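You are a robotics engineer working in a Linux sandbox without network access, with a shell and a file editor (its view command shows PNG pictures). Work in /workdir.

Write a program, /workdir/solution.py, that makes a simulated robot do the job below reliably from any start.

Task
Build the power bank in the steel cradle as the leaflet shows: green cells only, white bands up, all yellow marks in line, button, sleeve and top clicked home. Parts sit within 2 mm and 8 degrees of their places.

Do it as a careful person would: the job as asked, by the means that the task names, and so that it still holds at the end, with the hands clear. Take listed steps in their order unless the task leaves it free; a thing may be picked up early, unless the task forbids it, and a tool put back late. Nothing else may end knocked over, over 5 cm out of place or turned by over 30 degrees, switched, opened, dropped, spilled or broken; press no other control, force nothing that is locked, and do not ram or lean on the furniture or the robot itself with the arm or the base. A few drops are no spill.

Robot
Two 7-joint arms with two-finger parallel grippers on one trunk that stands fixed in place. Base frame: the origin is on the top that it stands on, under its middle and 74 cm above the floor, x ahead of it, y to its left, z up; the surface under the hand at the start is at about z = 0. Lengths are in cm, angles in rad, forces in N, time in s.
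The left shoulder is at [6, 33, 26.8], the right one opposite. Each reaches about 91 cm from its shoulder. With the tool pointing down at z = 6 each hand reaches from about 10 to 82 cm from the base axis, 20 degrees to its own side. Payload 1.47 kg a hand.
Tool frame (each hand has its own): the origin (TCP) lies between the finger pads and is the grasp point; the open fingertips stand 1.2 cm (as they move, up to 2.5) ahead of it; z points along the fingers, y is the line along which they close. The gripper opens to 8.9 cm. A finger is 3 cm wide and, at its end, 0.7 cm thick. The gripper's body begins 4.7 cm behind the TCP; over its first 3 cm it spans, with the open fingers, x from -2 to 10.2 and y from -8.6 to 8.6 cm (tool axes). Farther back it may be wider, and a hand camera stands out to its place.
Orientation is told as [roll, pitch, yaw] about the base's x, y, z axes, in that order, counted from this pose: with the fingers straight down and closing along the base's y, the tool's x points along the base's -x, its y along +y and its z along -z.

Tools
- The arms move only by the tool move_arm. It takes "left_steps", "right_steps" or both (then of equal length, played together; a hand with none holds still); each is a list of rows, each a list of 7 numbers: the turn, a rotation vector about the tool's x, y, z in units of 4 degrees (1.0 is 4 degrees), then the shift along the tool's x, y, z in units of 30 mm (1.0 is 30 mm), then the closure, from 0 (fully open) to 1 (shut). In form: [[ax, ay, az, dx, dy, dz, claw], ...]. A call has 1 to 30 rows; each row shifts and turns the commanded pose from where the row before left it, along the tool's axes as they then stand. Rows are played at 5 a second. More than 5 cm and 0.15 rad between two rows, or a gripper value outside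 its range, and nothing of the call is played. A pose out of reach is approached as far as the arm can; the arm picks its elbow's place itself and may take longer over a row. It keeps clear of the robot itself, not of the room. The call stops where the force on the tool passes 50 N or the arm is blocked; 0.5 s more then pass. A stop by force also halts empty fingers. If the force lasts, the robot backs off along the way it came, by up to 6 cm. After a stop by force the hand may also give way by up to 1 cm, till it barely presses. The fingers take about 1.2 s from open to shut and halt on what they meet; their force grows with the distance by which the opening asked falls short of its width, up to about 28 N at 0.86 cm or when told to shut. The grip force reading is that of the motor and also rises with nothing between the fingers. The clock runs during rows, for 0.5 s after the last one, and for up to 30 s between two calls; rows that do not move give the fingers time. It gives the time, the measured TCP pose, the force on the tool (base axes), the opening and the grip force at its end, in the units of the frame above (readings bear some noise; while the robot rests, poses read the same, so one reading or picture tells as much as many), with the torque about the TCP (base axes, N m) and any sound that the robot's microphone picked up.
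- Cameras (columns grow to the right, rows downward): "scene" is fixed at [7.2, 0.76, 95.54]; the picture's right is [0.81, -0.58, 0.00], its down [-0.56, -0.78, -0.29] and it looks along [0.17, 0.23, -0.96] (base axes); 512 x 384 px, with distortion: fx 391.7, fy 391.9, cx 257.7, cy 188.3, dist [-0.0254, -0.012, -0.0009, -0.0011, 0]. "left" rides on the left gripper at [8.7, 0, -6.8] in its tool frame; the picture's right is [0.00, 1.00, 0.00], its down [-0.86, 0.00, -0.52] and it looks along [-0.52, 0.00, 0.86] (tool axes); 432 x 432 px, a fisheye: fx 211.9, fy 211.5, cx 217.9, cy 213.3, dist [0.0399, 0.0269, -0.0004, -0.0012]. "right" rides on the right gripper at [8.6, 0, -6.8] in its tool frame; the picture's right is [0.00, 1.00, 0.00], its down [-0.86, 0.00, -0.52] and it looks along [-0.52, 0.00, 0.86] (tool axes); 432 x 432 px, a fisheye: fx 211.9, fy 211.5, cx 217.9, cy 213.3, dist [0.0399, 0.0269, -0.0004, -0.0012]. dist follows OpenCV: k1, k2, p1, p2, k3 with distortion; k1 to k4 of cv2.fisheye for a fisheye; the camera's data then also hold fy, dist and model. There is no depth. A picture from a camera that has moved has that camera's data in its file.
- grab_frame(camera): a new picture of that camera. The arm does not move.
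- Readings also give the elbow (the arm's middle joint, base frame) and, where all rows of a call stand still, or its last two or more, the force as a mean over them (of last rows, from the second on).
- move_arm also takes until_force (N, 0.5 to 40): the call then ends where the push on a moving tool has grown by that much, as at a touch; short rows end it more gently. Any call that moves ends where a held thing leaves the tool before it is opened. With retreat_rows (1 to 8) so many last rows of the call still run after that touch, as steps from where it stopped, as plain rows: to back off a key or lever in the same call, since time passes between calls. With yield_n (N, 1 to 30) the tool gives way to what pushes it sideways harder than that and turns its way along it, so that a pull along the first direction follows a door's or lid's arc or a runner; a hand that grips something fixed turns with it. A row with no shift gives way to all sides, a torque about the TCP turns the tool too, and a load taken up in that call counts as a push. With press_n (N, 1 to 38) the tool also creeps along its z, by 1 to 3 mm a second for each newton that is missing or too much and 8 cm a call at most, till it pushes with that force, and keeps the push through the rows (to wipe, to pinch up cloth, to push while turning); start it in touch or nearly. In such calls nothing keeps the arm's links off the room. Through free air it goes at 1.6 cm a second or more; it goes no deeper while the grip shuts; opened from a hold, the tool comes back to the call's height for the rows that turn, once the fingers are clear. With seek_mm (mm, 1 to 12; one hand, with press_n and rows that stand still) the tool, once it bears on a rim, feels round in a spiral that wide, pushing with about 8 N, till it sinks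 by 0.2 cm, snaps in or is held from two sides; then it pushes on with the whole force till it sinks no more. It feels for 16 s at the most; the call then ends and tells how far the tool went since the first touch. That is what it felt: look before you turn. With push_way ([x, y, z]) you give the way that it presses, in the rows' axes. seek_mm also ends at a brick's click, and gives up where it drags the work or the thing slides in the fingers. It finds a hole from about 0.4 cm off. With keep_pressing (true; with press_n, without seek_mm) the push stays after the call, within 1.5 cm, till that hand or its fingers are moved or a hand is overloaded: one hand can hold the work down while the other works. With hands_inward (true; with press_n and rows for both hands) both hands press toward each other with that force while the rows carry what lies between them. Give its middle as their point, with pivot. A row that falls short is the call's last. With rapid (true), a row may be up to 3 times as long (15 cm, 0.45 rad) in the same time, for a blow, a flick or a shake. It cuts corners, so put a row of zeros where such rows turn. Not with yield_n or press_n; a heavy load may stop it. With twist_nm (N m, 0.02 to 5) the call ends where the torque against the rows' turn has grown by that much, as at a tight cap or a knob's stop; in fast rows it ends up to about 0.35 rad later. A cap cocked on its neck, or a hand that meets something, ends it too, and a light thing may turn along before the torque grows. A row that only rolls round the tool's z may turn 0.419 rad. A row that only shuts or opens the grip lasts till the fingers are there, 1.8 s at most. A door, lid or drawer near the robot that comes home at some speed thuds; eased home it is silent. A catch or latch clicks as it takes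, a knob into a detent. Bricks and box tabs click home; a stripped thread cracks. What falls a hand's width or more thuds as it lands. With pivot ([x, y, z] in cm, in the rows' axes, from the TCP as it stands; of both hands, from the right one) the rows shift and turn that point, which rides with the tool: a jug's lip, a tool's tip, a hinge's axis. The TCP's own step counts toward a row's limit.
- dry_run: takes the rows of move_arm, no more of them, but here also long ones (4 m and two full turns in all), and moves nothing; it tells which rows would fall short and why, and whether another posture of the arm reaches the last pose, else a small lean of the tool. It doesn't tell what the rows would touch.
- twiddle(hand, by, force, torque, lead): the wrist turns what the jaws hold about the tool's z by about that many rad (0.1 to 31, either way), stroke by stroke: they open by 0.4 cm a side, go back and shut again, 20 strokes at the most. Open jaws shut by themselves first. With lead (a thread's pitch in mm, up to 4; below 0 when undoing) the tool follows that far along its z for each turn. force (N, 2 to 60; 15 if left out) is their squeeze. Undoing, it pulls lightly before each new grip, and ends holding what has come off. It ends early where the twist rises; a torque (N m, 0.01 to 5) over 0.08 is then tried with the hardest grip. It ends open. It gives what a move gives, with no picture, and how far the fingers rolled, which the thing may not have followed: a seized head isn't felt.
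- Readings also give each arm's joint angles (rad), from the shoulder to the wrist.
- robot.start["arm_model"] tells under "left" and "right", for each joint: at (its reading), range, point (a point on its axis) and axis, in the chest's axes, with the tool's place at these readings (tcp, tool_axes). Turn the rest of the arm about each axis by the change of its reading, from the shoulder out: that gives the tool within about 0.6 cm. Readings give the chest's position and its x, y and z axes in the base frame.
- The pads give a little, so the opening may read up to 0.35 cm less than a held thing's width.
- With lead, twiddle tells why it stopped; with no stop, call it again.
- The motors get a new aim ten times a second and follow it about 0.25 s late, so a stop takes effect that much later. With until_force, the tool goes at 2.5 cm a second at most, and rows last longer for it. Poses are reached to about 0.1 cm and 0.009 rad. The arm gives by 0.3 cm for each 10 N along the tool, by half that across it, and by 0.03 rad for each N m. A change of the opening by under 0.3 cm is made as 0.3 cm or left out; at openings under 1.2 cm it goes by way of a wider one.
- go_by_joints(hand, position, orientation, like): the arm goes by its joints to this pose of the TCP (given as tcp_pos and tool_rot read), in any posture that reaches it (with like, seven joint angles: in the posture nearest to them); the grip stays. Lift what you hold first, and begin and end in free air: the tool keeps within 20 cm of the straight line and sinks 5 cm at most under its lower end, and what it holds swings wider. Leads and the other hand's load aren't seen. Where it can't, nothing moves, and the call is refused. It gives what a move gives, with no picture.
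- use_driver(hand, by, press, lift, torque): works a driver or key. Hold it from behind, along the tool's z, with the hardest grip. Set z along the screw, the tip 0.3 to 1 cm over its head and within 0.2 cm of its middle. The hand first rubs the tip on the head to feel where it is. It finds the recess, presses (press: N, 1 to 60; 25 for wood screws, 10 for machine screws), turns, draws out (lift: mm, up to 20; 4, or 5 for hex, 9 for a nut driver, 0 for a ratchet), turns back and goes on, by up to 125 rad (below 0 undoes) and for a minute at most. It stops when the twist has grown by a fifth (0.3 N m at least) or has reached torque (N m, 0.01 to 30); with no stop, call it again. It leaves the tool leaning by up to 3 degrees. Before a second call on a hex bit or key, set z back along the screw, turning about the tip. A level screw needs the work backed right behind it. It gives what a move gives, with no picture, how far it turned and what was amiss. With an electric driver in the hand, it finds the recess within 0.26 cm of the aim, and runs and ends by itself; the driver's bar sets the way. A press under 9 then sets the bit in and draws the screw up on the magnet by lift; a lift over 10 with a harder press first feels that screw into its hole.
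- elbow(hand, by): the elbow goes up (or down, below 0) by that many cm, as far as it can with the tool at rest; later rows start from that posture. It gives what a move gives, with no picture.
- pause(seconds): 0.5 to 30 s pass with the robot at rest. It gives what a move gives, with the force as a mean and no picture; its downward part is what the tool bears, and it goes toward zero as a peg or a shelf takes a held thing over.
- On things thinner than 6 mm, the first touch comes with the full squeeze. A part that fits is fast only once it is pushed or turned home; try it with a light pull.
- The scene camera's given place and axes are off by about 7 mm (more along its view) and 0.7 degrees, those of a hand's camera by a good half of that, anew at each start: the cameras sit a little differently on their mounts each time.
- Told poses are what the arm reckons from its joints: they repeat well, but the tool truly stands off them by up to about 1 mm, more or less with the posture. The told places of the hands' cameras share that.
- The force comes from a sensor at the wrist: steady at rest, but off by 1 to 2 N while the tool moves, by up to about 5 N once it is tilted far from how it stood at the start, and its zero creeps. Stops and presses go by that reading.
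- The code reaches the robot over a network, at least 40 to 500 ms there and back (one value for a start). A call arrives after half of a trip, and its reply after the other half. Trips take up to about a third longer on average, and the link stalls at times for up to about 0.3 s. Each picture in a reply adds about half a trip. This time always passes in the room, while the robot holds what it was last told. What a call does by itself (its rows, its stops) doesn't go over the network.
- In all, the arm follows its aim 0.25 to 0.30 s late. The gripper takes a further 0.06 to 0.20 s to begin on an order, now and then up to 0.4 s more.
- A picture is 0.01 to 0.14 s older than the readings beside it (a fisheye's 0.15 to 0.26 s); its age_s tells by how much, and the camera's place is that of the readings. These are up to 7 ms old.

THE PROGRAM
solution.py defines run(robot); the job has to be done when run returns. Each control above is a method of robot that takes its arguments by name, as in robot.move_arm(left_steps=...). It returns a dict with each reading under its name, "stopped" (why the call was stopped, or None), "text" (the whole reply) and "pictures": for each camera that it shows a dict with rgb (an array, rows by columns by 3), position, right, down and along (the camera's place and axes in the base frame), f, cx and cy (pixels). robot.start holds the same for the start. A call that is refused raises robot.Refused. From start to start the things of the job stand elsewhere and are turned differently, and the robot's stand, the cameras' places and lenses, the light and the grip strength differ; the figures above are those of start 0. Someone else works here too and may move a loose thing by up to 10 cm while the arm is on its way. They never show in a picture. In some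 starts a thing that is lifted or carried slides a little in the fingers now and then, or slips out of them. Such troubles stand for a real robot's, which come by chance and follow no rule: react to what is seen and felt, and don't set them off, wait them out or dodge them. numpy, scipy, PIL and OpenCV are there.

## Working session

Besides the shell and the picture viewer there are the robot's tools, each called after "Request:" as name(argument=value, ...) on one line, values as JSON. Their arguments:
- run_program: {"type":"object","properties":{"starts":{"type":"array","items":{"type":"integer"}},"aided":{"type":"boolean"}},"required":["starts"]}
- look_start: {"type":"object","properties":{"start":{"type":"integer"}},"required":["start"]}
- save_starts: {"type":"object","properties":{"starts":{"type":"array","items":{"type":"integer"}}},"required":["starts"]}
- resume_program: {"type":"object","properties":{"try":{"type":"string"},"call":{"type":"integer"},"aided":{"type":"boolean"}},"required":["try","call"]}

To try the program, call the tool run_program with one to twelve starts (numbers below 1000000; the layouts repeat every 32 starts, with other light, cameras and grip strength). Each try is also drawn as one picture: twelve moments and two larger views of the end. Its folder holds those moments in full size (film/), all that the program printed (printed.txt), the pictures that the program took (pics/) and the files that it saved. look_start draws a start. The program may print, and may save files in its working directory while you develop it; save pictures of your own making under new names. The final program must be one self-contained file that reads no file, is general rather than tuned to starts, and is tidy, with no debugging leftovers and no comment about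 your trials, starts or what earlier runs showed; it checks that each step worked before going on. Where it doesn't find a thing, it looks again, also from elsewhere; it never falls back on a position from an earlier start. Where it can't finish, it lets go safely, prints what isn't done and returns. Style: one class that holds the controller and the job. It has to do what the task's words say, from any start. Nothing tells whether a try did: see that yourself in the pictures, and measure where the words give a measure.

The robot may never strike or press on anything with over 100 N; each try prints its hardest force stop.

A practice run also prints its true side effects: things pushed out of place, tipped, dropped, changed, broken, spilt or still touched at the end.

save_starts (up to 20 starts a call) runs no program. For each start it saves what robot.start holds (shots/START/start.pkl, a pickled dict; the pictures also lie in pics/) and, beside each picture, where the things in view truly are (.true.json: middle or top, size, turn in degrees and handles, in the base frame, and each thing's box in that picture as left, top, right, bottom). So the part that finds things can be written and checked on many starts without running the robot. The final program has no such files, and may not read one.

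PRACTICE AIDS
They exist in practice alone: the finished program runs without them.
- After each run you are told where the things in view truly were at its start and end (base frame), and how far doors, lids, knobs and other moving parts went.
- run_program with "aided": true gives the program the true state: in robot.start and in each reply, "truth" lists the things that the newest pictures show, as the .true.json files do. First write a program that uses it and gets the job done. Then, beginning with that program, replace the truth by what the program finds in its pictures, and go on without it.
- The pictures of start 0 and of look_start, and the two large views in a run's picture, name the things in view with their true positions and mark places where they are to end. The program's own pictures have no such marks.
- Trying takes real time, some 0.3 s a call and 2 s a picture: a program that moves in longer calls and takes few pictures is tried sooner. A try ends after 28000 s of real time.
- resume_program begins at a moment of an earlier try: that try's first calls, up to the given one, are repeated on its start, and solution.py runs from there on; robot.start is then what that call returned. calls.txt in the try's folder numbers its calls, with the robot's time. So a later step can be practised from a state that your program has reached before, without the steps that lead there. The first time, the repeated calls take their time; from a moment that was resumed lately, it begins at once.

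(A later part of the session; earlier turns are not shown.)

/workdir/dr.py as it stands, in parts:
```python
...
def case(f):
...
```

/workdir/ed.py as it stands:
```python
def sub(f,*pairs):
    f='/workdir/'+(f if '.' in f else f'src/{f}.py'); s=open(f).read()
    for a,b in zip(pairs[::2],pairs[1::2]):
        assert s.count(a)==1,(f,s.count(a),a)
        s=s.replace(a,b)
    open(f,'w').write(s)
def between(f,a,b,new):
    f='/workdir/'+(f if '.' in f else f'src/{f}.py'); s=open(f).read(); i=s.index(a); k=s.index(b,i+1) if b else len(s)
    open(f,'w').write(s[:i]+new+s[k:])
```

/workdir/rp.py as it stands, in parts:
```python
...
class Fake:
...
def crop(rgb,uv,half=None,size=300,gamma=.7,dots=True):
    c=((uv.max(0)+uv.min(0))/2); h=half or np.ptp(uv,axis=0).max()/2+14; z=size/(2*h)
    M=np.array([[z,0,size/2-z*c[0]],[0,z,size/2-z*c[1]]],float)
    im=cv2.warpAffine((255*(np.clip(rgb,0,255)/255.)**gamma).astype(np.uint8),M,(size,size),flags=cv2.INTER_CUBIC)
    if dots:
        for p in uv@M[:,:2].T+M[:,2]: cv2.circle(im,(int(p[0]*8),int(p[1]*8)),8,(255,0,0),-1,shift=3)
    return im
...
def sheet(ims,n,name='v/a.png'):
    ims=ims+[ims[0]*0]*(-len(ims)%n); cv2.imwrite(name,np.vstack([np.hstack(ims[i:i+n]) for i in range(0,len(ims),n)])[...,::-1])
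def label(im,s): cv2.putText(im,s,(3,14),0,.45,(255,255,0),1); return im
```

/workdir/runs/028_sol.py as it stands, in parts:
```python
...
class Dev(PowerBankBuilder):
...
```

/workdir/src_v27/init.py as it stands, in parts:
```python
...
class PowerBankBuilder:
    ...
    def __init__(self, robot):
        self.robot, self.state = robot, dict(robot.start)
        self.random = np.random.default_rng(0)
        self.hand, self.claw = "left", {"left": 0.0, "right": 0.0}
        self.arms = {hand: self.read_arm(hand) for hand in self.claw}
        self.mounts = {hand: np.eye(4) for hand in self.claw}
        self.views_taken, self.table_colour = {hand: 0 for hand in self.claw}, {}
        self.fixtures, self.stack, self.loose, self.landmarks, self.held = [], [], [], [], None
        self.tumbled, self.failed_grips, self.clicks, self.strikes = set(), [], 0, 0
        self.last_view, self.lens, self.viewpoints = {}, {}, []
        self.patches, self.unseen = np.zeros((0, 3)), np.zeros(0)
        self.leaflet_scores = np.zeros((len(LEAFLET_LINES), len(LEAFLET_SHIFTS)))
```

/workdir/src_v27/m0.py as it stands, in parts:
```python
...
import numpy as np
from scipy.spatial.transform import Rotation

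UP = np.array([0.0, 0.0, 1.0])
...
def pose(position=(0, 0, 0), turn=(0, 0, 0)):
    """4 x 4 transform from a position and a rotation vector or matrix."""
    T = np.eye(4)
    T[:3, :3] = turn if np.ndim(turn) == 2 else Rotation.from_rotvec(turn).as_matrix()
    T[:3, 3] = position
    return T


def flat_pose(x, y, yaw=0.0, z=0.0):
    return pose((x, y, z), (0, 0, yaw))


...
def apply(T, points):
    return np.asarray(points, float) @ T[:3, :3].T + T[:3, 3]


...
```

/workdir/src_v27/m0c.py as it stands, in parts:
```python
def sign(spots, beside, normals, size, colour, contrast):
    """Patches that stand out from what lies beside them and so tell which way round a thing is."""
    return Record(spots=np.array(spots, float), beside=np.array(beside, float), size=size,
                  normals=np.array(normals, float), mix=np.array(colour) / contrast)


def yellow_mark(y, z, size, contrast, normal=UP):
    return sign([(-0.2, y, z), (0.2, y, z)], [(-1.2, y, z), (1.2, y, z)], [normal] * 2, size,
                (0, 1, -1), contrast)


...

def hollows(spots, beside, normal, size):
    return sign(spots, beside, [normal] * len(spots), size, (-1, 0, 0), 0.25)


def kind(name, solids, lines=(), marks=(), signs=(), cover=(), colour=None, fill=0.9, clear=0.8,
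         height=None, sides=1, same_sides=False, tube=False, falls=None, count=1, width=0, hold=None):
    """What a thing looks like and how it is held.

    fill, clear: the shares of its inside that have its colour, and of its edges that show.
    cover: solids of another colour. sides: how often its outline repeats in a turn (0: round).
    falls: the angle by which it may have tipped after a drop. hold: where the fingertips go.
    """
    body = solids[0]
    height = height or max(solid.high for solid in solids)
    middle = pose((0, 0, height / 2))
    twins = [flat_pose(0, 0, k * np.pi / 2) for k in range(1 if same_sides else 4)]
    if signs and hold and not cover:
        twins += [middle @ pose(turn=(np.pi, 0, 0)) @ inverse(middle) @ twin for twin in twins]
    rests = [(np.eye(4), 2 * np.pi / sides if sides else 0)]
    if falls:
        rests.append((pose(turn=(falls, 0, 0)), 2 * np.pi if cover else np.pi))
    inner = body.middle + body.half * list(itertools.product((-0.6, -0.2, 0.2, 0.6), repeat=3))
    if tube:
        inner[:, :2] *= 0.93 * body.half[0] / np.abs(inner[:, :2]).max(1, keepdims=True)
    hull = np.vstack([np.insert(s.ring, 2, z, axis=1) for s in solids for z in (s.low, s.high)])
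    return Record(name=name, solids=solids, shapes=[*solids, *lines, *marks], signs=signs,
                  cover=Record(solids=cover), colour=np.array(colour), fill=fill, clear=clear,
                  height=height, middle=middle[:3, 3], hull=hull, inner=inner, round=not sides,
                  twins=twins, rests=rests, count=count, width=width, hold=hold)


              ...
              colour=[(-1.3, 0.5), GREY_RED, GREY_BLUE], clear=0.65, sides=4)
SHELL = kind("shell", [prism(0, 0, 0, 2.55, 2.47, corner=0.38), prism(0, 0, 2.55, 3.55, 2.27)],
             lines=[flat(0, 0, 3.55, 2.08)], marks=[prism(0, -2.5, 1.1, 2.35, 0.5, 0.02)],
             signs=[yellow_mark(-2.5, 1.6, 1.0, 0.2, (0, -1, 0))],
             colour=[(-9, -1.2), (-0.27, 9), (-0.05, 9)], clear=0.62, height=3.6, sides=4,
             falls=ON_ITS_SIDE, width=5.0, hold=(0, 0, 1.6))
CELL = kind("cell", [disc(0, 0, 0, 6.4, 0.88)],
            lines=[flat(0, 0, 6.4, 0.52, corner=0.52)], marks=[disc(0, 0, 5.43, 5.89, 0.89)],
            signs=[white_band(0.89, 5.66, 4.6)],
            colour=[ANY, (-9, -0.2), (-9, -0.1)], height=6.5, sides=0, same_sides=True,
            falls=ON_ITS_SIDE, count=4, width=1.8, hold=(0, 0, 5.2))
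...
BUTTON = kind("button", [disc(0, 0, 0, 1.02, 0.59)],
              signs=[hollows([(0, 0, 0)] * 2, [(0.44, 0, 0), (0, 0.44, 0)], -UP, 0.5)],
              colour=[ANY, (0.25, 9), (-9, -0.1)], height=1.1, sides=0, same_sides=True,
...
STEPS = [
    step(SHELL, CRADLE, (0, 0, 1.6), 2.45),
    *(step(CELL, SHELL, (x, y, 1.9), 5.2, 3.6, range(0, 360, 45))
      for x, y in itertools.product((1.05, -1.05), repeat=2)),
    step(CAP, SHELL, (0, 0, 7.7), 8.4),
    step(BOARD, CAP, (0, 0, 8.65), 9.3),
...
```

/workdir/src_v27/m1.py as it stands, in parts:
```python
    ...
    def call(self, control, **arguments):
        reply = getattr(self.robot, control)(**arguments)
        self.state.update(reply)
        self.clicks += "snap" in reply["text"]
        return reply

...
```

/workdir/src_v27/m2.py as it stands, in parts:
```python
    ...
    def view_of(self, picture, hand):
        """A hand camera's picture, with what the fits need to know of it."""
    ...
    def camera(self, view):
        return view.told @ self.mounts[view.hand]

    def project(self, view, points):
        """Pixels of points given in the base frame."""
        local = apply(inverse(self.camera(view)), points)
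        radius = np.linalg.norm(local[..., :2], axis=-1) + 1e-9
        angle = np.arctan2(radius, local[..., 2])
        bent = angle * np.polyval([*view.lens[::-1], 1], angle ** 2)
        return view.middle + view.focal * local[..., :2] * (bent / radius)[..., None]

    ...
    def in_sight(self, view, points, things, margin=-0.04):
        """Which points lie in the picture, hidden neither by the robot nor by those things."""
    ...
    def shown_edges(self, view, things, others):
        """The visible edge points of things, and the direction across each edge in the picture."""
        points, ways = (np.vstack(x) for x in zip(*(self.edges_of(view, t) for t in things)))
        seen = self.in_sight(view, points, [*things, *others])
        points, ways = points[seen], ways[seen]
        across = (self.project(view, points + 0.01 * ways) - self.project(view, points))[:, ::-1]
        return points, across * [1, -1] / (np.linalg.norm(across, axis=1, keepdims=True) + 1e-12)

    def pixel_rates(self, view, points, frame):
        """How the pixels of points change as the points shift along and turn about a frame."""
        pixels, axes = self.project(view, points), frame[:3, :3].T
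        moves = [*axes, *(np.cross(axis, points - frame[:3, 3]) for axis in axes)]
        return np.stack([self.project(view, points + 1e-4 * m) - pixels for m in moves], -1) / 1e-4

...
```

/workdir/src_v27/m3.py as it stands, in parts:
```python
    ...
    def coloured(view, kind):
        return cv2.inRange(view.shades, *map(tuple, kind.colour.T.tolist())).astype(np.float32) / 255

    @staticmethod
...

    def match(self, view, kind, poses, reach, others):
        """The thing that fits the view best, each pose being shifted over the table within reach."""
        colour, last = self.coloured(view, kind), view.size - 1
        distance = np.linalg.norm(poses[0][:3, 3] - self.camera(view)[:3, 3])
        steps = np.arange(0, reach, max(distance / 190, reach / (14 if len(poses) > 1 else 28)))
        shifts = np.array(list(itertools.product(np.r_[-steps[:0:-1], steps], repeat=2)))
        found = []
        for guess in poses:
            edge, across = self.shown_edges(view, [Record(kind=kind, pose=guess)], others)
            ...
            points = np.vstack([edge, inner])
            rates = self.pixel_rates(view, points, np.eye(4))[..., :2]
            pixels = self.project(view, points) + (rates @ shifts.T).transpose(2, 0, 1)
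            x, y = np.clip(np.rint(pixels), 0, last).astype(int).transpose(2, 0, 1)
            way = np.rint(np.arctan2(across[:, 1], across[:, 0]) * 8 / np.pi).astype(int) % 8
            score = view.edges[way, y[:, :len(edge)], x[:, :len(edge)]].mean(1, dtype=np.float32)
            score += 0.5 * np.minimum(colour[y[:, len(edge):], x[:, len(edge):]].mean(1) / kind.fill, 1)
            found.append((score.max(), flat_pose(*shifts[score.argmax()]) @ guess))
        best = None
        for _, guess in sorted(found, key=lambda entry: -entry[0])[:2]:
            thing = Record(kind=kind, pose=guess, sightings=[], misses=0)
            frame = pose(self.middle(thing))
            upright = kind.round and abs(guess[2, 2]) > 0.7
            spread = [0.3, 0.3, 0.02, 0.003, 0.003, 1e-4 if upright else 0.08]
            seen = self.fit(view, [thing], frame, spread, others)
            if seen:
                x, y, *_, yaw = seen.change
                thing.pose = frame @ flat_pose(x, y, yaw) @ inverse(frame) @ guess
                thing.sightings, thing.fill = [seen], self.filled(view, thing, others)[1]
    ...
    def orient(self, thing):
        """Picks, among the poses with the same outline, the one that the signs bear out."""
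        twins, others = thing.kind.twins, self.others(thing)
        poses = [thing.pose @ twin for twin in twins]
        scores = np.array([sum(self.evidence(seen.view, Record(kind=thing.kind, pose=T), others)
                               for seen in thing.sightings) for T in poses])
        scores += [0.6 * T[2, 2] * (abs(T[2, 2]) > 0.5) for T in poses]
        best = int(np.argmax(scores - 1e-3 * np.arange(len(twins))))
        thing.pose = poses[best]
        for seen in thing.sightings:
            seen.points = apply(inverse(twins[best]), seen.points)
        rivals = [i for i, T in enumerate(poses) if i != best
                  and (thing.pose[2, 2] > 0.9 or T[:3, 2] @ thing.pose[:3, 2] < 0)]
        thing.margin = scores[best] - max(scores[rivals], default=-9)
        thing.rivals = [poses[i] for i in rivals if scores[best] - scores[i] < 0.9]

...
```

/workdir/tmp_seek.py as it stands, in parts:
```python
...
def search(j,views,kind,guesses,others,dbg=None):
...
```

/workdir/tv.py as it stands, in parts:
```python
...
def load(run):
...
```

```bash
cd /workdir; d=$(ls -d runs/029*3050*/); grep -n "sleeve" $d/dev.txt | tail -22 | cut -c1-170; tail -42 $d/dev.txt | cut -c1-200 | head -30; echo; d=$(ls -d runs/028*3009*/ runs/028*3015*/ 2>/dev/null| head -1); grep -n -A22 "take.*sleeve" $d/dev.txt | cut -c1-190 | tail -16
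```

```text
172:[592 t1430 p130] == take left sleeve err [-0.07 -0.06  0.  ] 0.3 tilt 90/90 [-15.71  -0.4    2.5 ] cost 0.6 room 4.0 tries 0
173:[606 t1463 p134]   held s0.78 [-0.02  0.07 -0.01] [-0.01 -0.2   0.16] sleeve err [-0.11 -0.01  0.  ] -0.0 tilt 90/90
177:[616 t1488 p134] LOSE sleeve [-12.32  -8.15   3.63] 0 sleeve err [ 3.3  -7.8   1.13] 0.2 tilt 27/90
179:[622 t1498 p136] look_for 57 True [ -6.68 -16.81  14.99] lack ['sleeve'] n 2 cpu 4.4
181:[625 t1507 p137] == take left sleeve err [-0.09 -0.03  0.01] -0.5 tilt 0/180 [-12.25  -9.78   2.7 ] cost 0.7 room 4.0 tries 2
182:[639 t1537 p141]   held s0.74 [ 0.03 -0.03  0.  ] [ 0.04  0.57 -0.15] sleeve err [ 0.05 -0.09  0.  ] 0.4 tilt 1/180
184:[645 t1550 p141] LOSE sleeve [-1.35 -1.17 15.35] 0 sleeve err [10.97  8.57 12.65] -8.6 tilt 0/180
188:[658 t1577 p145] DROP 8 sleeve r 1.8 (array([-18.65, -19.03,   2.49]), 90, -42, [0.0, 5.0]) found True
189:[658 t1577 p145]   turning left sleeve err [0.14 0.08 0.01] 0.1 tilt 90/90 lean -20 -> 70 w 5.0 worth 6.6 room 4.0 q5 -0.6 cpu 7.0
190:[658 t1577 p145] == take left sleeve err [0.14 0.08 0.01] 0.1 tilt 90/90 [-18.47 -18.92   2.5 ] cost 1.1 room 4.0 tries 0
191:[673 t1614 p149]   held s0.83 [-0.   -0.03 -0.01] [-0.    0.01 -0.19] sleeve err [ 0.12 -0.01  0.01] 0.4 tilt 90/90
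195:[684 t1643 p149] LOSE sleeve [-12.37 -14.11   2.84] 0 sleeve err [6.3  4.82 0.34] 30.1 tilt 0/90
198:[690 t1654 p151] look_for 44 True [ -6.67 -11.46  14.99] lack ['sleeve'] n 2 cpu 2.5
200:[694 t1661 p152] == take left sleeve err [0.04 0.09 0.01] -0.2 tilt 0/180 [-12.34 -13.99   2.7 ] cost 0.4 room 4.0 tries 2
201:[708 t1689 p156]   held s0.60 [ 0.05 -0.07 -0.02] [ 0.    0.52 -0.03] sleeve err [0.01 0.03 0.03] -0.2 tilt 1/180
202:[714 t1700 p157]   held s0.60 [ 0.08 -0.01 -0.02] [0.03 0.18 0.09] sleeve err [-0.02 -0.01  0.  ] 0.2 tilt 1/180
204:[718 t1707 p158]   held s0.59 [-0.01 -0.01  0.01] [0.02 0.23 0.  ] sleeve err [-0.04 -0.06  0.02] 0.1 tilt 0/179
217:Setback: the sleeve has not clicked home.
226:Setback: the sleeve has not clicked home.
235:Setback: the sleeve has not clicked home.
244:Setback: the sleeve has not clicked home.
245:Gave up: the sleeve could not be put in. Not done: sleeve, top.
[718 t1707 p158]   stack [-0.03  0.  ] moved [-0.08  0.01] cap err [-0.07  0.06  0.  ] 0.8 tilt 0/0
[720 t1717 p158]     move_arm  tcp [-0.13 -0.06 10.84] foot 5.07 F [-1.6 -1.3  1.1] op 5.0 ['stopped in row 26 (left hand): touch']
[721 t1720 p158]     move_arm  tcp [-0.12 -0.04 10.05] foot 4.28 F [-1.  -1.2  1.5] op 5.0 ['stopped in row 9 (left hand): touch']
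[722 t1721 p158]     move_arm  tcp [-0.12 -0.02 10.03] foot 4.26 F [-1.  -1.5  1.8] op 5.0 ['stopped in row 3 (left hand): touch']
[727 t1731 p158]     move_arm  tcp [-0.02  0.05 11.94]  F [-1.3 -1.   2.1] op 4.21 ['stopped in row 14 (left hand): touch']
[728 t1732 p158]     move_arm  tcp [-0.02  0.04 11.94]  F [-1.  -1.   2.1] op 4.21 ['stopped in row 3 (left hand): touch']
[729 t1735 p158]     move_arm {'press_n': 9} tcp [-0.08  0.1  11.91]  F [-2.3 -1.6  8.7] op 4.25 []
[730 t1737 p158]     move_arm {'press_n': 15} tcp [-0.07  0.14 11.87]  F [-1.9 -1.  14.5] op 4.32 []
[731 t1740 p158]     move_arm {'press_n': 21} tcp [-0.07  0.15 11.84]  F [-2.  -1.2 20.6] op 4.28 []
[732 t1742 p158]     move_arm {'press_n': 27} tcp [-0.07  0.2  11.79]  F [-1.4 -1.7 27.7] op 4.39 []
[733 t1745 p158]     move_arm {'press_n': 34} tcp [-0.04  0.21 11.76]  F [-1.8 -1.  34.1] op 4.43 []
[734 t1746 p158]     move_arm {'press_n': 1.5} tcp [ 0.24 -0.23 11.97]  F [-1.2 -0.6  2.3] op 4.18 ['stopped in row 5 (left hand): the held thing left the tool']
Setback: the sleeve has not clicked home.
[738 t1754 p158]     move_arm  tcp [-0.02  0.04 11.93]  F [-1.3 -1.   2.2] op 4.21 ['stopped in row 14 (left hand): touch']
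[739 t1756 p158]     move_arm  tcp [-0.03  0.05 11.93]  F [-1.3 -1.   2.1] op 4.21 ['stopped in row 3 (left hand): touch']
[740 t1758 p158]     move_arm {'press_n': 9} tcp [-0.04  0.12 11.88]  F [-1.5 -0.5  9.3] op 4.25 []
[741 t1761 p158]     move_arm {'press_n': 15} tcp [-0.12  0.16 11.83]  F [-2.2 -1.3 15.7] op 4.32 []
[742 t1764 p158]     move_arm {'press_n': 21} tcp [-0.03  0.37 11.63]  F [-0.7 -1.3  0.9] op 4.18 ['stopped in row 8 (left hand): the held thing left the tool']
[743 t1767 p158]     move_arm {'press_n': 27} tcp [-0.29  0.44 10.89]  F [-2.2  0.3 23.5] op 4.39 []
[744 t1769 p158]     move_arm {'press_n': 34} tcp [-0.28  0.54 10.64]  F [ 1.5 -2.1 32.6] op 4.57 []
[745 t1771 p158]     move_arm {'press_n': 1.5} tcp [-0.1   0.36 10.86]  F [-0.3 -2.   2.3] op 4.18 ['stopped in row 3 (left hand): the held thing left the tool']
Setback: the sleeve has not clicked home.
[749 t1780 p158]     move_arm  tcp [-0.   -0.01 11.93]  F [-0.8 -1.6  1.9] op 4.21 ['stopped in row 14 (left hand): touch']
[750 t1782 p158]     move_arm  tcp [-0.04  0.   11.92]  F [-0.9 -0.9  1.8] op 4.21 ['stopped in row 3 (left hand): touch']
[751 t1784 p158]     move_arm {'press_n': 9} tcp [-0.04  0.04 11.89]  F [-2.2 -1.6  9.8] op 4.25 []
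[752 t1787 p158]     move_arm {'press_n': 15} tcp [-0.07  0.08 11.86]  F [-2.2 -1.4 15.5] op 4.32 []
[753 t1789 p158]     move_arm {'press_n': 21} tcp [-0.06  0.12 11.84]  F [-2.3 -0.8 21.6] op 4.28 []
[754 t1792 p158]     move_arm {'press_n': 27} tcp [-0.04  0.12 11.81]  F [-1.2 -1.3 27.5] op 4.32 []
[755 t1794 p158]     move_arm {'press_n': 34} tcp [-0.08  0.18 11.75]  F [-1.1 -2.2 33.5] op 4.46 []
[756 t1796 p158]     move_arm {'press_n': 1.5} tcp [ 0.22 -0.23 11.95]  F [-1.2 -1.7  2. ] op 4.07 ['stopped in row 5 (left hand): the held thing left the tool']

91-[315 t763 p70]     move_arm  tcp [-0.01  0.09 10.  ] foot 4.34 F [ 0.2 -0.7  0.2] op 5.0 ['stopped in row 3 (left hand): touch']
92-[320 t773 p70]     move_arm  tcp [ 0.01  0.01 12.08]  F [ 0.2 -1.   0.3] op 4.22 ['stopped in row 12 (left hand): touch']
93-[321 t774 p70]     move_arm  tcp [-0.    0.01 12.08]  F [ 0.2 -0.6  0.7] op 4.22 ['stopped in row 4 (left hand): touch']
94-[322 t777 p70]     move_arm {'press_n': 9} tcp [-0.06  0.02 12.01]  F [-0.9 -0.2  8.9] op 4.28 []
95-[323 t780 p70]     move_arm {'press_n': 15} tcp [-0.08  0.06 11.95]  F [-0.8 -1.2 15. ] op 4.35 []
96-[324 t783 p70]     move_arm {'press_n': 21} tcp [-0.14  0.03 11.82]  F [-1.1 -0.2 21.7] op 4.28 ['heard: snap']
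97-[325 t784 p70]     move_arm {'press_n': 1.5} tcp [ 0.08 -0.16 11.98]  F [ 1.1 -0.4  0. ] op 4.11 ['stopped in row 5 (left hand): the held thing left the tool']
98-[329 t790 p71]   stack [ 0.02 -0.01] moved [-0.02 -0.01] cap err [0.1  0.1  0.02] -0.0 tilt 0/0
99-[329 t790 p71]   DONE True sleeve err [ 0.09  0.09 -0.01] -0.0 tilt 0/0 sup 0.67 [ 0.01 -0.   -0.04  0.    0.   -0.  ] fill 0.50 1.00
100-[329 t790 p71] == take left top err [ 0.19  0.07 -0.05] 0.5 tilt 0/0 [-18.49   2.22   0.55] cost 1.8 room 3.6 tries 2
101-[345 t826 p75]   held s0.57 [0.04 0.03 0.01] [-0.   -0.03 -0.08] top err [ 0.13  0.13 -0.07] -0.3 tilt 0/0
102-[352 t838 p76]   held s0.58 [-0.07  0.02 -0.02] [-0.01  0.89  0.02] top err [0.09 0.04 0.06] -0.0 tilt 1/0
103-[352 t838 p76]   stack [0.07 0.01] moved [0.06 0.01] sleeve err [ 0.15  0.11 -0.01] 0.7 tilt 0/0
104-[356 t846 p77]   held s0.61 [-0.03 -0.01 -0.01] [0.02 0.17 0.04] top err [ 0.1   0.09 -0.  ] -0.1 tilt 0/1
105-[356 t846 p77]   stack [0.03 0.  ] moved [-0.05  0.  ] sleeve err [ 0.1   0.11 -0.01] 0.4 tilt 0/0
106-[358 t853 p77]     move_arm  tcp [-0.1 -0.  11.9] foot 9.31 F [ 0.  -1.3  0.6] op 5.0 ['stopped in row 11 (left hand): touch']
```

```bash
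cd /workdir; ls runs | cut -c1-3 | sort | uniq -c | awk '{printf "%s:%s ",$2,$1}'; echo; cat > tmp_slips.py <<'E'
import glob,re,collections
C=collections.Counter(); N=0; seen=set()
for f in sorted(glob.glob('runs/*/dev.txt')):
    L=open(f).read().split('\n'); N+=1; st=f.split('/')[1]
    for i,l in enumerate(L):
        m=re.search(r'the (\w+) slipped out',l)
        if m:
            k=m.group(1); nxt=next((x for x in L[i:] if re.search(r'== (take|pull) \w+ '+k,x)),'')
            t=re.search(r'tilt (\d+)/(\d+)',nxt); print(st,k,t and t.groups(),end=' | '); C[k]+=1
print(N,C)
E
python3 tmp_slips.py
```

```text
015:6 016:1 017:1 018:1 019:6 020:1 021:1 022:6 023:4 024:4 025:7 026:10 027:1 028:13 029:12 
015_start107 shell ('0', '0') | 015_start107 shell None | 015_start112 cell ('0', '0') | 015_start203 cell ('0', '0') | 015_start203 cell ('90', '90') | 019_start107 cell ('0', '0') | 019_start107 button None | 019_start232 board ('0', '0') | 019_start242 cell ('0', '0') | 019_start244 cell ('90', '90') | 019_start244 cell ('90', '90') | 019_start244 cell ('90', '90') | 022_start1000 cell ('0', '0') | 022_start1023 top ('0', '0') | 023_start1 cell ('90', '90') | 025_start2046 cell ('0', '0') | 025_start2046 cell ('90', '90') | 025_start2046 cap ('0', '0') | 026_start2029 cell ('0', '0') | 026_start2029 board None | 026_start2033 board None | 026_start2040 board ('0', '0') | 027_start2033 board ('180', '180') | 028_start3011 shell None | 028_start3017 cell ('0', '0') | 028_start3019 cell ('0', '0') | 028_start3019 cap ('0', '0') | 028_start3019 cap ('0', '0') | 028_start3019 top ('0', '0') | 028_start3022 cell ('0', '0') | 028_start3023 shell ('0', '0') | 028_start3024 shell ('0', '0') | 028_start3024 cell ('0', '0') | 028_start3027 shell None | 029_start3037 cell ('0',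 '0') | 029_start3037 cell ('0', '0') | 029_start3037 cell ('0', '0') | 029_start3037 cell ('90', '90') | 029_start3047 top None | 029_start3055 shell None | 029_start3062 shell None | 67 Counter({'cell': 21, 'shell': 8, 'board': 5, 'top': 3, 'cap': 3, 'button': 1})
```

```bash
cd /workdir; grep -l -E "shell.*tilt [0-9]+/(9[0-9]|8[0-9]|1[0-9][0-9])" runs/*/dev.txt runs/*/printed.txt 2>/dev/null | head; ls t_*.py; cat > tmp_sh.py <<'E'
from dr import *
ims=[]
for f in sorted(glob.glob('cases/*')):
    if any(s in f for s in('3011_17','3027_17','3055_17','3062_16')):
        j,views,step,t=case(f); c=np.array(t['centre']); vs=sorted(views,key=lambda v:np.linalg.norm(j.camera(v)[:3,3]-c)+99*(not j.in_sight(v,c[None],[])[0]))[:3]
        for v in vs: ims.append(rp.label(rp.crop(v.rgb,j.project(v,c[None]),half=1000/np.linalg.norm(j.camera(v)[:3,3]-c),size=260,dots=False,gamma=.5),f[10:-4]))
rp.sheet(ims,6)
E
python3 tmp_sh.py
```

```text
runs/015_start107/dev.txt
runs/023_start1/dev.txt
runs/023_start4/dev.txt
t_drop.py
t_flip.py
t_reach.py
t_resume.py
t_self.py
```

View /workdir/v/a.png

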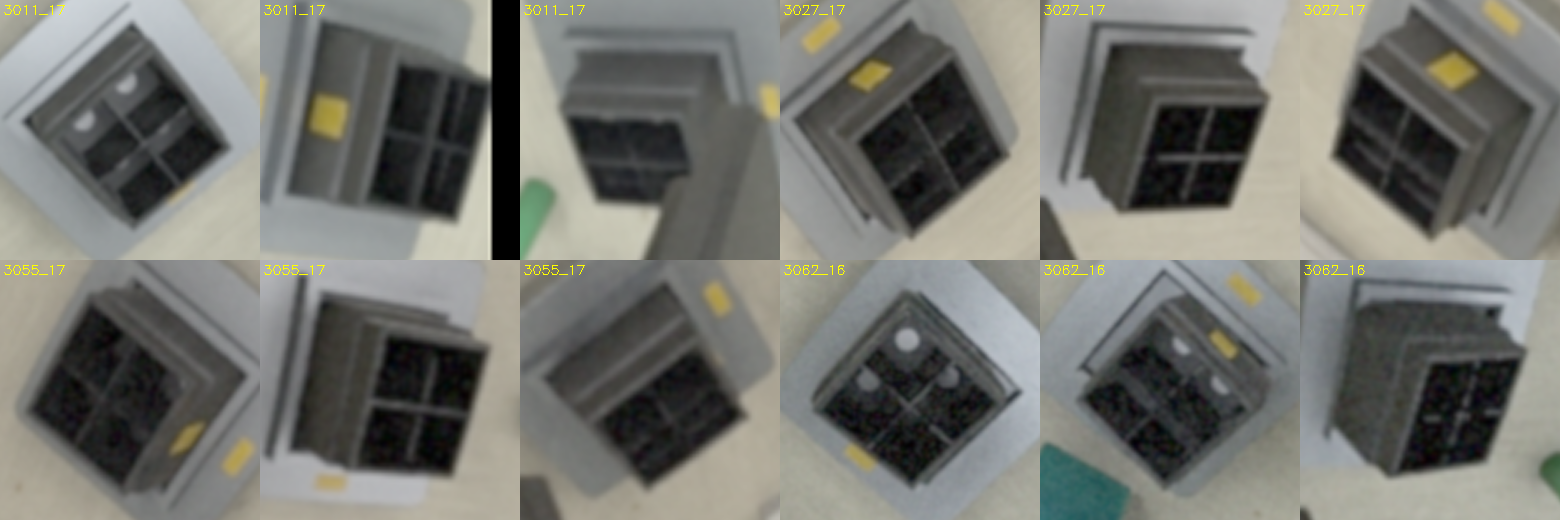

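```bash
cd /workdir; grep -H -E "shell.*tilt [0-9]+/(9[0-9]|8[0-9]|1[0-9][0-9])" runs/*/dev.txt | cut -c1-170 | head -30; cat t_flip.py; ls runs/023_start1 runs/023_start4
```

```text
runs/015_start107/dev.txt:[1730 t3960 p468] LOSE shell [ 21.2  -10.64   2.47] 1 shell err [ 3.54 -2.28 -2.23] 68.3 tilt 90/90
runs/023_start1/dev.txt:[49 t124 p11] LOSE shell [ -1.84 -22.98   2.47] 1 shell err [-0.62  0.25 -0.03] 54.2 tilt 90/90
runs/023_start1/dev.txt:[149 t347 p39]   turning left shell err [ 0.02  0.18 -0.03] 133.7 tilt 90/90 lean -30 -> 60 w 5.0 worth 6.5 room 4.0 q5 0.7 cpu 5.9
runs/023_start1/dev.txt:[149 t347 p39] == take left shell err [ 0.02  0.18 -0.03] 133.7 tilt 90/90 [ -1.25 -23.04   2.47] cost 1.0 room 4.0 tries 0
runs/023_start1/dev.txt:[157 t369 p41] LOSE shell [ -1.12 -22.06   2.47] 1 shell err [ 0.15  1.16 -0.03] -24.2 tilt 90/90
runs/023_start1/dev.txt:[177 t423 p47] LOSE shell [ -1.1  -22.38   2.47] 1 shell err [ 0.09  0.88 -0.03] -92.6 tilt 90/90
runs/023_start1/dev.txt:[197 t471 p53] LOSE shell [ -1.18 -23.04   2.47] 4 shell err [-0.02  0.22 -0.03] 134.4 tilt 90/90
runs/023_start1/dev.txt:[257 t608 p71]   turning left shell err [-0.02  0.14 -0.03] -25.1 tilt 90/90 lean -40 -> 50 w 5.0 worth 5.0 room 4.0 q5 0.8 cpu 6.8
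runs/023_start1/dev.txt:[257 t608 p71] == take left shell err [-0.02  0.14 -0.03] -25.1 tilt 90/90 [ -1.27 -23.1    2.47] cost 6.4 room 4.0 tries 0
runs/023_start1/dev.txt:[273 t646 p75]   held s0.40 [-0.02 -0.02 -0.01] [-0.    0.19 -0.09] shell err [-0.01  0.18  0.01] -49.9 tilt 90/90
runs/023_start1/dev.txt:[282 t669 p75] LOSE shell [ -1.27 -23.21   1.68] 0 shell err [-0.07  0.02 -0.82] -165.9 tilt 0/90
runs/023_start4/dev.txt:[57 t146 p13]   turning left shell err [-0.11  0.02 -0.03] -0.3 tilt 90/90 lean -30 -> 60 w 5.0 worth 6.5 room 4.0 q5 -0.7 cpu 9.9
runs/023_start4/dev.txt:[57 t146 p13] == take left shell err [-0.11  0.02 -0.03] -0.3 tilt 90/90 [ -0.57 -25.85   2.47] cost 0.9 room 4.0 tries 0
runs/023_start4/dev.txt:[71 t182 p17]   held s0.43 [-0.02 -0.02  0.01] [ 0.02  0.17 -0.11] shell err [-0.11 -0.09 -0.02] -0.5 tilt 90/90
runs/023_start4/dev.txt:[81 t208 p17] LOSE shell [  2.46 -25.92   1.72] 0 shell err [ 2.98 -0.13 -0.78] 0.9 tilt 0/90
class Flip(Dev):
    force_turn=0
    def righting_turns(self,thing,closing):
        if not self.force_turn: return super().righting_turns(thing,closing)
        return {self.force_turn,-self.force_turn} if abs(closing@thing.pose[:3,2])<0.5 else set()
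    def level_closings(self,thing):
        if self.force_turn and thing.kind is BOARD:
            aim=apply(thing.pose,(0,0,0.4)); return [(s*w,3.8,aim,0) for w in thing.pose[:3,:2].T for s in (1,-1)]
        return super().level_closings(thing)
    def sabotage(self,step,turns):
        for turn in turns:
            for attempt in range(4):
                try:
                    self.check_hold(); self.rise()
                    if not self.held:
                        thing=self.find(step.kind); self.force_turn=turn
                        try: g=self.turning_grip(thing)
                        finally: self.force_turn=0
                        if not g or not g.turn: self.say('SAB none',step.kind.name); break
                        for _ in range(4-self.views_taken[self.hand]):
                            self.look_for(np.array([self.middle(t)+t.kind.height*UP for t in self.loose]),np.ones(len(self.loose)))
                        self.failed_grips.append(g.goal); self.take(thing,g)
                    self.prospect=lambda *a:1
                    try: self.put_down(step)
                    finally: del self.prospect
                    self.tumbled.add(step.kind.name); self.say('SAB done',step.kind.name,turn); break
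                except Setback as e: self.say('SAB setback',e)
    def take(self,thing,grip):
        if grip.tries and not self.force_turn:
            self.say('SAB RECOVERED',self.err(thing)); raise StopIteration
        super().take(thing,grip)
    def carry_out(self,step):
        if abs(self.stack[0].pose[0,3]-27.6)<2: T=dict(button=[])
        elif any(t['name']=='steel cradle' for t in self.robot.start['truth']): T=dict(cap=[1.92],button=[1.1],top=[1.92])
        else: T=dict(board=[1.92],button=[1.1,1.1],top=[1.92])
        if step.kind.name in T:
            self.sabotage(step,T[step.kind.name])
            try: super().carry_out(step)
            except StopIteration: pass
            except Setback as e: self.say('SAB FAILED',e); self.withdraw(step); self.change_hands()
    def seat_of(self,step): return self.stack[0].pose@step.seat
    def stack_top(self): return 10
Dev=Flip
runs/023_start1:
calls.txt
dev.txt
film
film.png
log.pkl
pics
printed.txt
solution.py

runs/023_start4:
calls.txt
dev.txt
film
film.png
log.pkl
pics
printed.txt
solution.py
```

```bash
cd /workdir; cat > tmp_sh2.py <<'E'
from dr import *
ims=[]
for run in ('023_start1/','023_start4/'):
    start,log=pickle.load(open('runs/'+run+'log.pkl','rb')); j=m.Dev(rp.Fake(start,[],0)); j.say=lambda *a:None; R=[]
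    for c,a,r in log:
        if r is None: continue
        j.state.update(r)
        if c=='grab_frame':
            t=[t for t in r['truth'] if 'shell' in t['name']]
            if t and t[0]['tilt']>60:
                v=j.view_of(r['pictures'][a['camera']],a['camera']); c=np.array(t[0]['centre']); d=np.linalg.norm(j.camera(v)[:3,3]-c)
                if d<33 and j.in_sight(v,c[None],[])[0]: R.append(rp.label(rp.crop(v.rgb,j.project(v,c[None]),half=1000/d,size=200,dots=False,gamma=.5),'%d'%d)); T=t[0]
    print(T,len(R)); ims+=R[::max(1,len(R)//16)][:16]
rp.sheet(ims,8)
E
python3 tmp_sh2.py
```

```text
{'name': 'black cell shell', 'centre': [40.8, 48.6, 2.5], 'size': [5.0, 5.0, 3.6], 'yaw': -72.0, 'tilt': 90, 'foot_top_z': [0.0, 5.0]} 61
{'name': 'black cell shell', 'centre': [38.5, 50.1, 2.5], 'size': [5.0, 5.0, 3.6], 'yaw': 5.0, 'tilt': 90, 'foot_top_z': [0.0, 5.0]} 8
```

View /workdir/v/a.png

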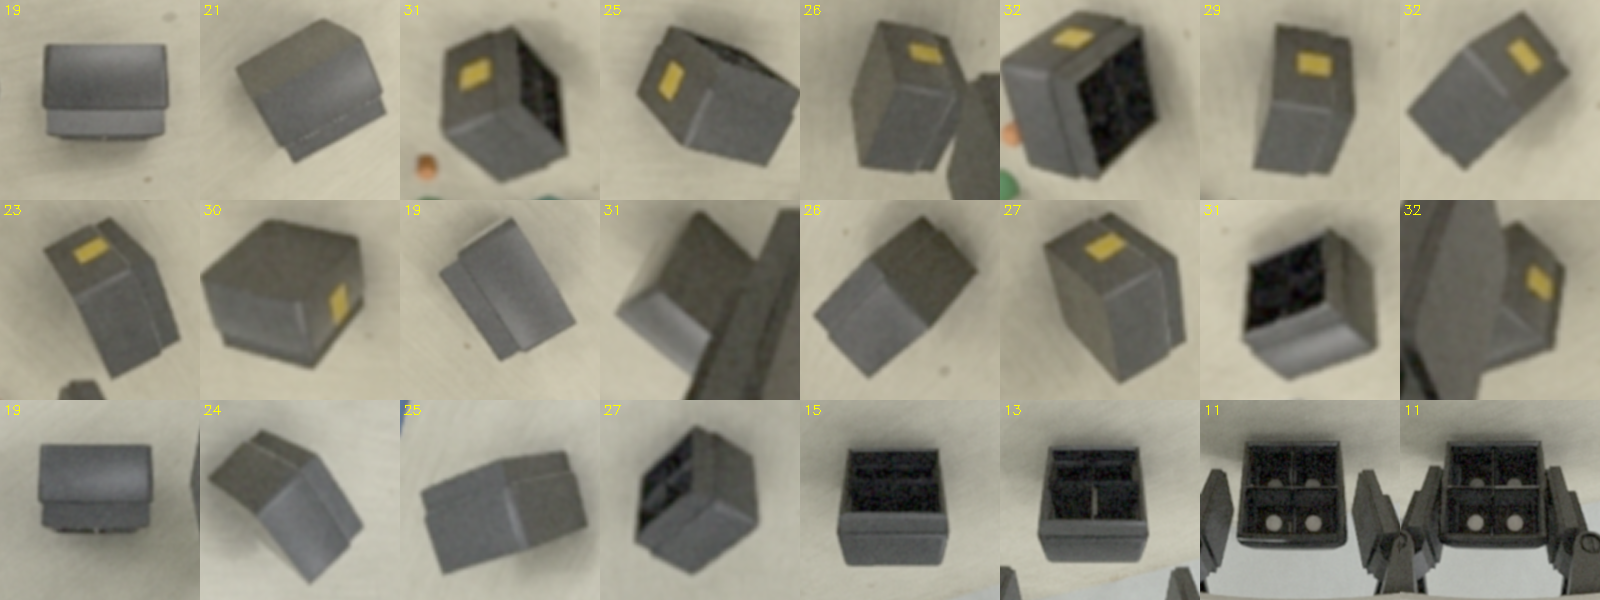

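```bash
cd /workdir; cat ed.py; cat > tmp_e1.py <<'E'
from ed import *
sub('m0','from scipy.spatial.transform import Rotation','from scipy.ndimage import gaussian_filter, maximum_filter\nfrom scipy.spatial.transform import Rotation')
sub('m0c','''def hollows(spots, beside, normal, size):
    return sign(spots, beside, [normal] * len(spots), size, (-1, 0, 0), 0.25)
''','''def hollows(spots, beside, normal, size, contrast):
    spots, beside = zip(*itertools.product(spots, beside))
    return sign(spots, beside, [normal] * len(spots), size, (-1, 0, 0), contrast)
''',
'''    if signs and hold and not cover:
''','''    if hold and not cover:
''',
'2 * np.pi if cover else np.pi','2 * np.pi if len(solids) > 1 else np.pi',
'''SHELL = kind(''','''WELLS = list(itertools.product((1.05, -1.05), repeat=2))
SHELL = kind(''',
'''             signs=[yellow_mark(-2.5, 1.6, 1.0, 0.2, (0, -1, 0))],
''','''             signs=[yellow_mark(-2.5, 1.6, 1.0, 0.2, (0, -1, 0)),
                    hollows([(x, y, 3.55) for x, y in WELLS],
                            [(2.47, 0, 1.7), (-2.47, 0, 1.7), (1.4, 2.47, 1.7), (1.4, -2.47, 1.7)],
                            UP, 1.5, 0.35)],
''',
'hollows([(0, 0, 0)] * 2, [(0.44, 0, 0), (0, 0.44, 0)], -UP, 0.5)','hollows([(0, 0, 0)], [(0.44, 0, 0), (0, 0.44, 0)], -UP, 0.5, 0.25)',
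'''    *(step(CELL, SHELL, (x, y, 1.9), 5.2, 3.6, range(0, 360, 45))
      for x, y in itertools.product((1.05, -1.05), repeat=2)),
''','''    *(step(CELL, SHELL, (x, y, 1.9), 5.2, 3.6, range(0, 360, 45)) for x, y in WELLS),
''')
sub('init','''        self.tumbled, self.failed_grips, self.clicks, self.strikes = set(), [], 0, 0
        self.last_view, self.lens, self.viewpoints = {}, {}, []
''','''        self.step, self.unchecked, self.clicked, self.shaken = STEPS[0], False, set(), False
        self.tumbled, self.sleeve_up, self.failed_grips, self.strikes = set(), UP, [], 0
        self.last_view, self.lens, self.views = {}, {}, []
''')
sub('m1','''        self.clicks += "snap" in reply["text"]
''','''        if "snap" in reply["text"]:
            self.clicked.add(self.step.kind.name)
''')
sub('m3','''        return cv2.inRange(view.shades, *map(tuple, kind.colour.T.tolist())).astype(np.float32) / 255
''','''        limits = map(tuple, kind.colour.T.tolist())
        return cv2.inRange(view.shades.astype(np.float32, copy=False), *limits).astype(np.float32) / 255
''')
between('m3','    def match(self','        best = None\n','''    def scan(self, view, colour, thing, shifts, others):
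        """How well a view's edges and colour suit a thing after each shift; None if it is hidden."""
        edge, across = self.shown_edges(view, [thing], others)
        inner = apply(thing.pose, thing.kind.inner[::3])
        inner = inner[self.in_sight(view, inner, others)]
        if len(edge) < 12 or len(inner) < 4:
            return None
        edge, across = edge[::1 + len(edge) // 110], across[::1 + len(edge) // 110]
        points = np.vstack([edge, inner])
        rates = self.pixel_rates(view, points, np.eye(4))[..., :shifts.shape[1]]
        pixels = self.project(view, points) + (rates @ shifts.T).transpose(2, 0, 1)
        x, y = np.clip(np.rint(pixels), 0, view.size - 1).astype(int).transpose(2, 0, 1)
        way = np.rint(np.arctan2(across[:, 1], across[:, 0]) * 8 / np.pi).astype(int) % 8
        score = view.edges[way, y[:, :len(edge)], x[:, :len(edge)]].mean(1, dtype=np.float32)
        share = colour[y[:, len(edge):], x[:, len(edge):]].mean(1)
        return score + 0.5 * np.minimum(share / thing.kind.fill, 1)

    def match(self, view, kind, poses, reach, others):
        """The thing that fits the view best, each pose being shifted over the table within reach."""
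        colour, found = self.coloured(view, kind), []
        distance = np.linalg.norm(poses[0][:3, 3] - self.camera(view)[:3, 3])
        steps = np.arange(0, reach, max(distance / 190, reach / (14 if len(poses) > 1 else 28)))
        shifts = np.array(list(itertools.product(np.r_[-steps[:0:-1], steps], repeat=2)))
        for guess in poses:
            score = self.scan(view, colour, Record(kind=kind, pose=guess), shifts, others)
            if score is not None:
                found.append((score.max(), flat_pose(*shifts[score.argmax()]) @ guess))
''')
sub('m3','Record(kind=kind, pose=guess, sightings=[], misses=0)','Record(kind=kind, pose=guess, sightings=[], misses=0, perched=False)',
'''        scores += [0.6 * T[2, 2] * (abs(T[2, 2]) > 0.5) for T in poses]
''','''        # The top's outline shows its upper side; the sleeve's can only be kept in mind.
        expected = {"top": thing.pose[:3, 2], "sleeve": self.sleeve_up}.get(thing.kind.name, UP)
        alike = np.array(poses)[:, :3, 2] @ expected
        scores = scores + 0.6 * alike * (np.abs(alike) > 0.5)
''',
'''if scores[best] - scores[i] < 0.9]''','''if thing.kind.signs and scores[best] - scores[i] < 0.9]''')
E
python3 tmp_e1.py; grep -n "best = None" -B3 -A3 src/m3.py | head -20; grep -c . src/m3.py; cat mk.py
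```

```text
def sub(f,*pairs):
    f='/workdir/'+(f if '.' in f else f'src/{f}.py'); s=open(f).read()
    for a,b in zip(pairs[::2],pairs[1::2]):
        assert s.count(a)==1,(f,s.count(a),a)
        s=s.replace(a,b)
    open(f,'w').write(s)
def between(f,a,b,new):
    f='/workdir/'+(f if '.' in f else f'src/{f}.py'); s=open(f).read(); i=s.index(a); k=s.index(b,i+1) if b else len(s)
    open(f,'w').write(s[:i]+new+s[k:])
94-            score = self.scan(view, colour, Record(kind=kind, pose=guess), shifts, others)
95-            if score is not None:
96-                found.append((score.max(), flat_pose(*shifts[score.argmax()]) @ guess))
97:        best = None
98-        for _, guess in sorted(found, key=lambda entry: -entry[0])[:2]:
99-            thing = Record(kind=kind, pose=guess, sightings=[], misses=0, perched=False)
100-            frame = pose(self.middle(thing))
269
import sys
s=''.join(open(f'src/{n}.py').read() for n in ('m0','m0b','m0c','init','m1','m2','m3','m4','m5'))
open('solution.py','w').write(s+open(sys.argv[1] if len(sys.argv)>1 else 'dev.py').read())
```

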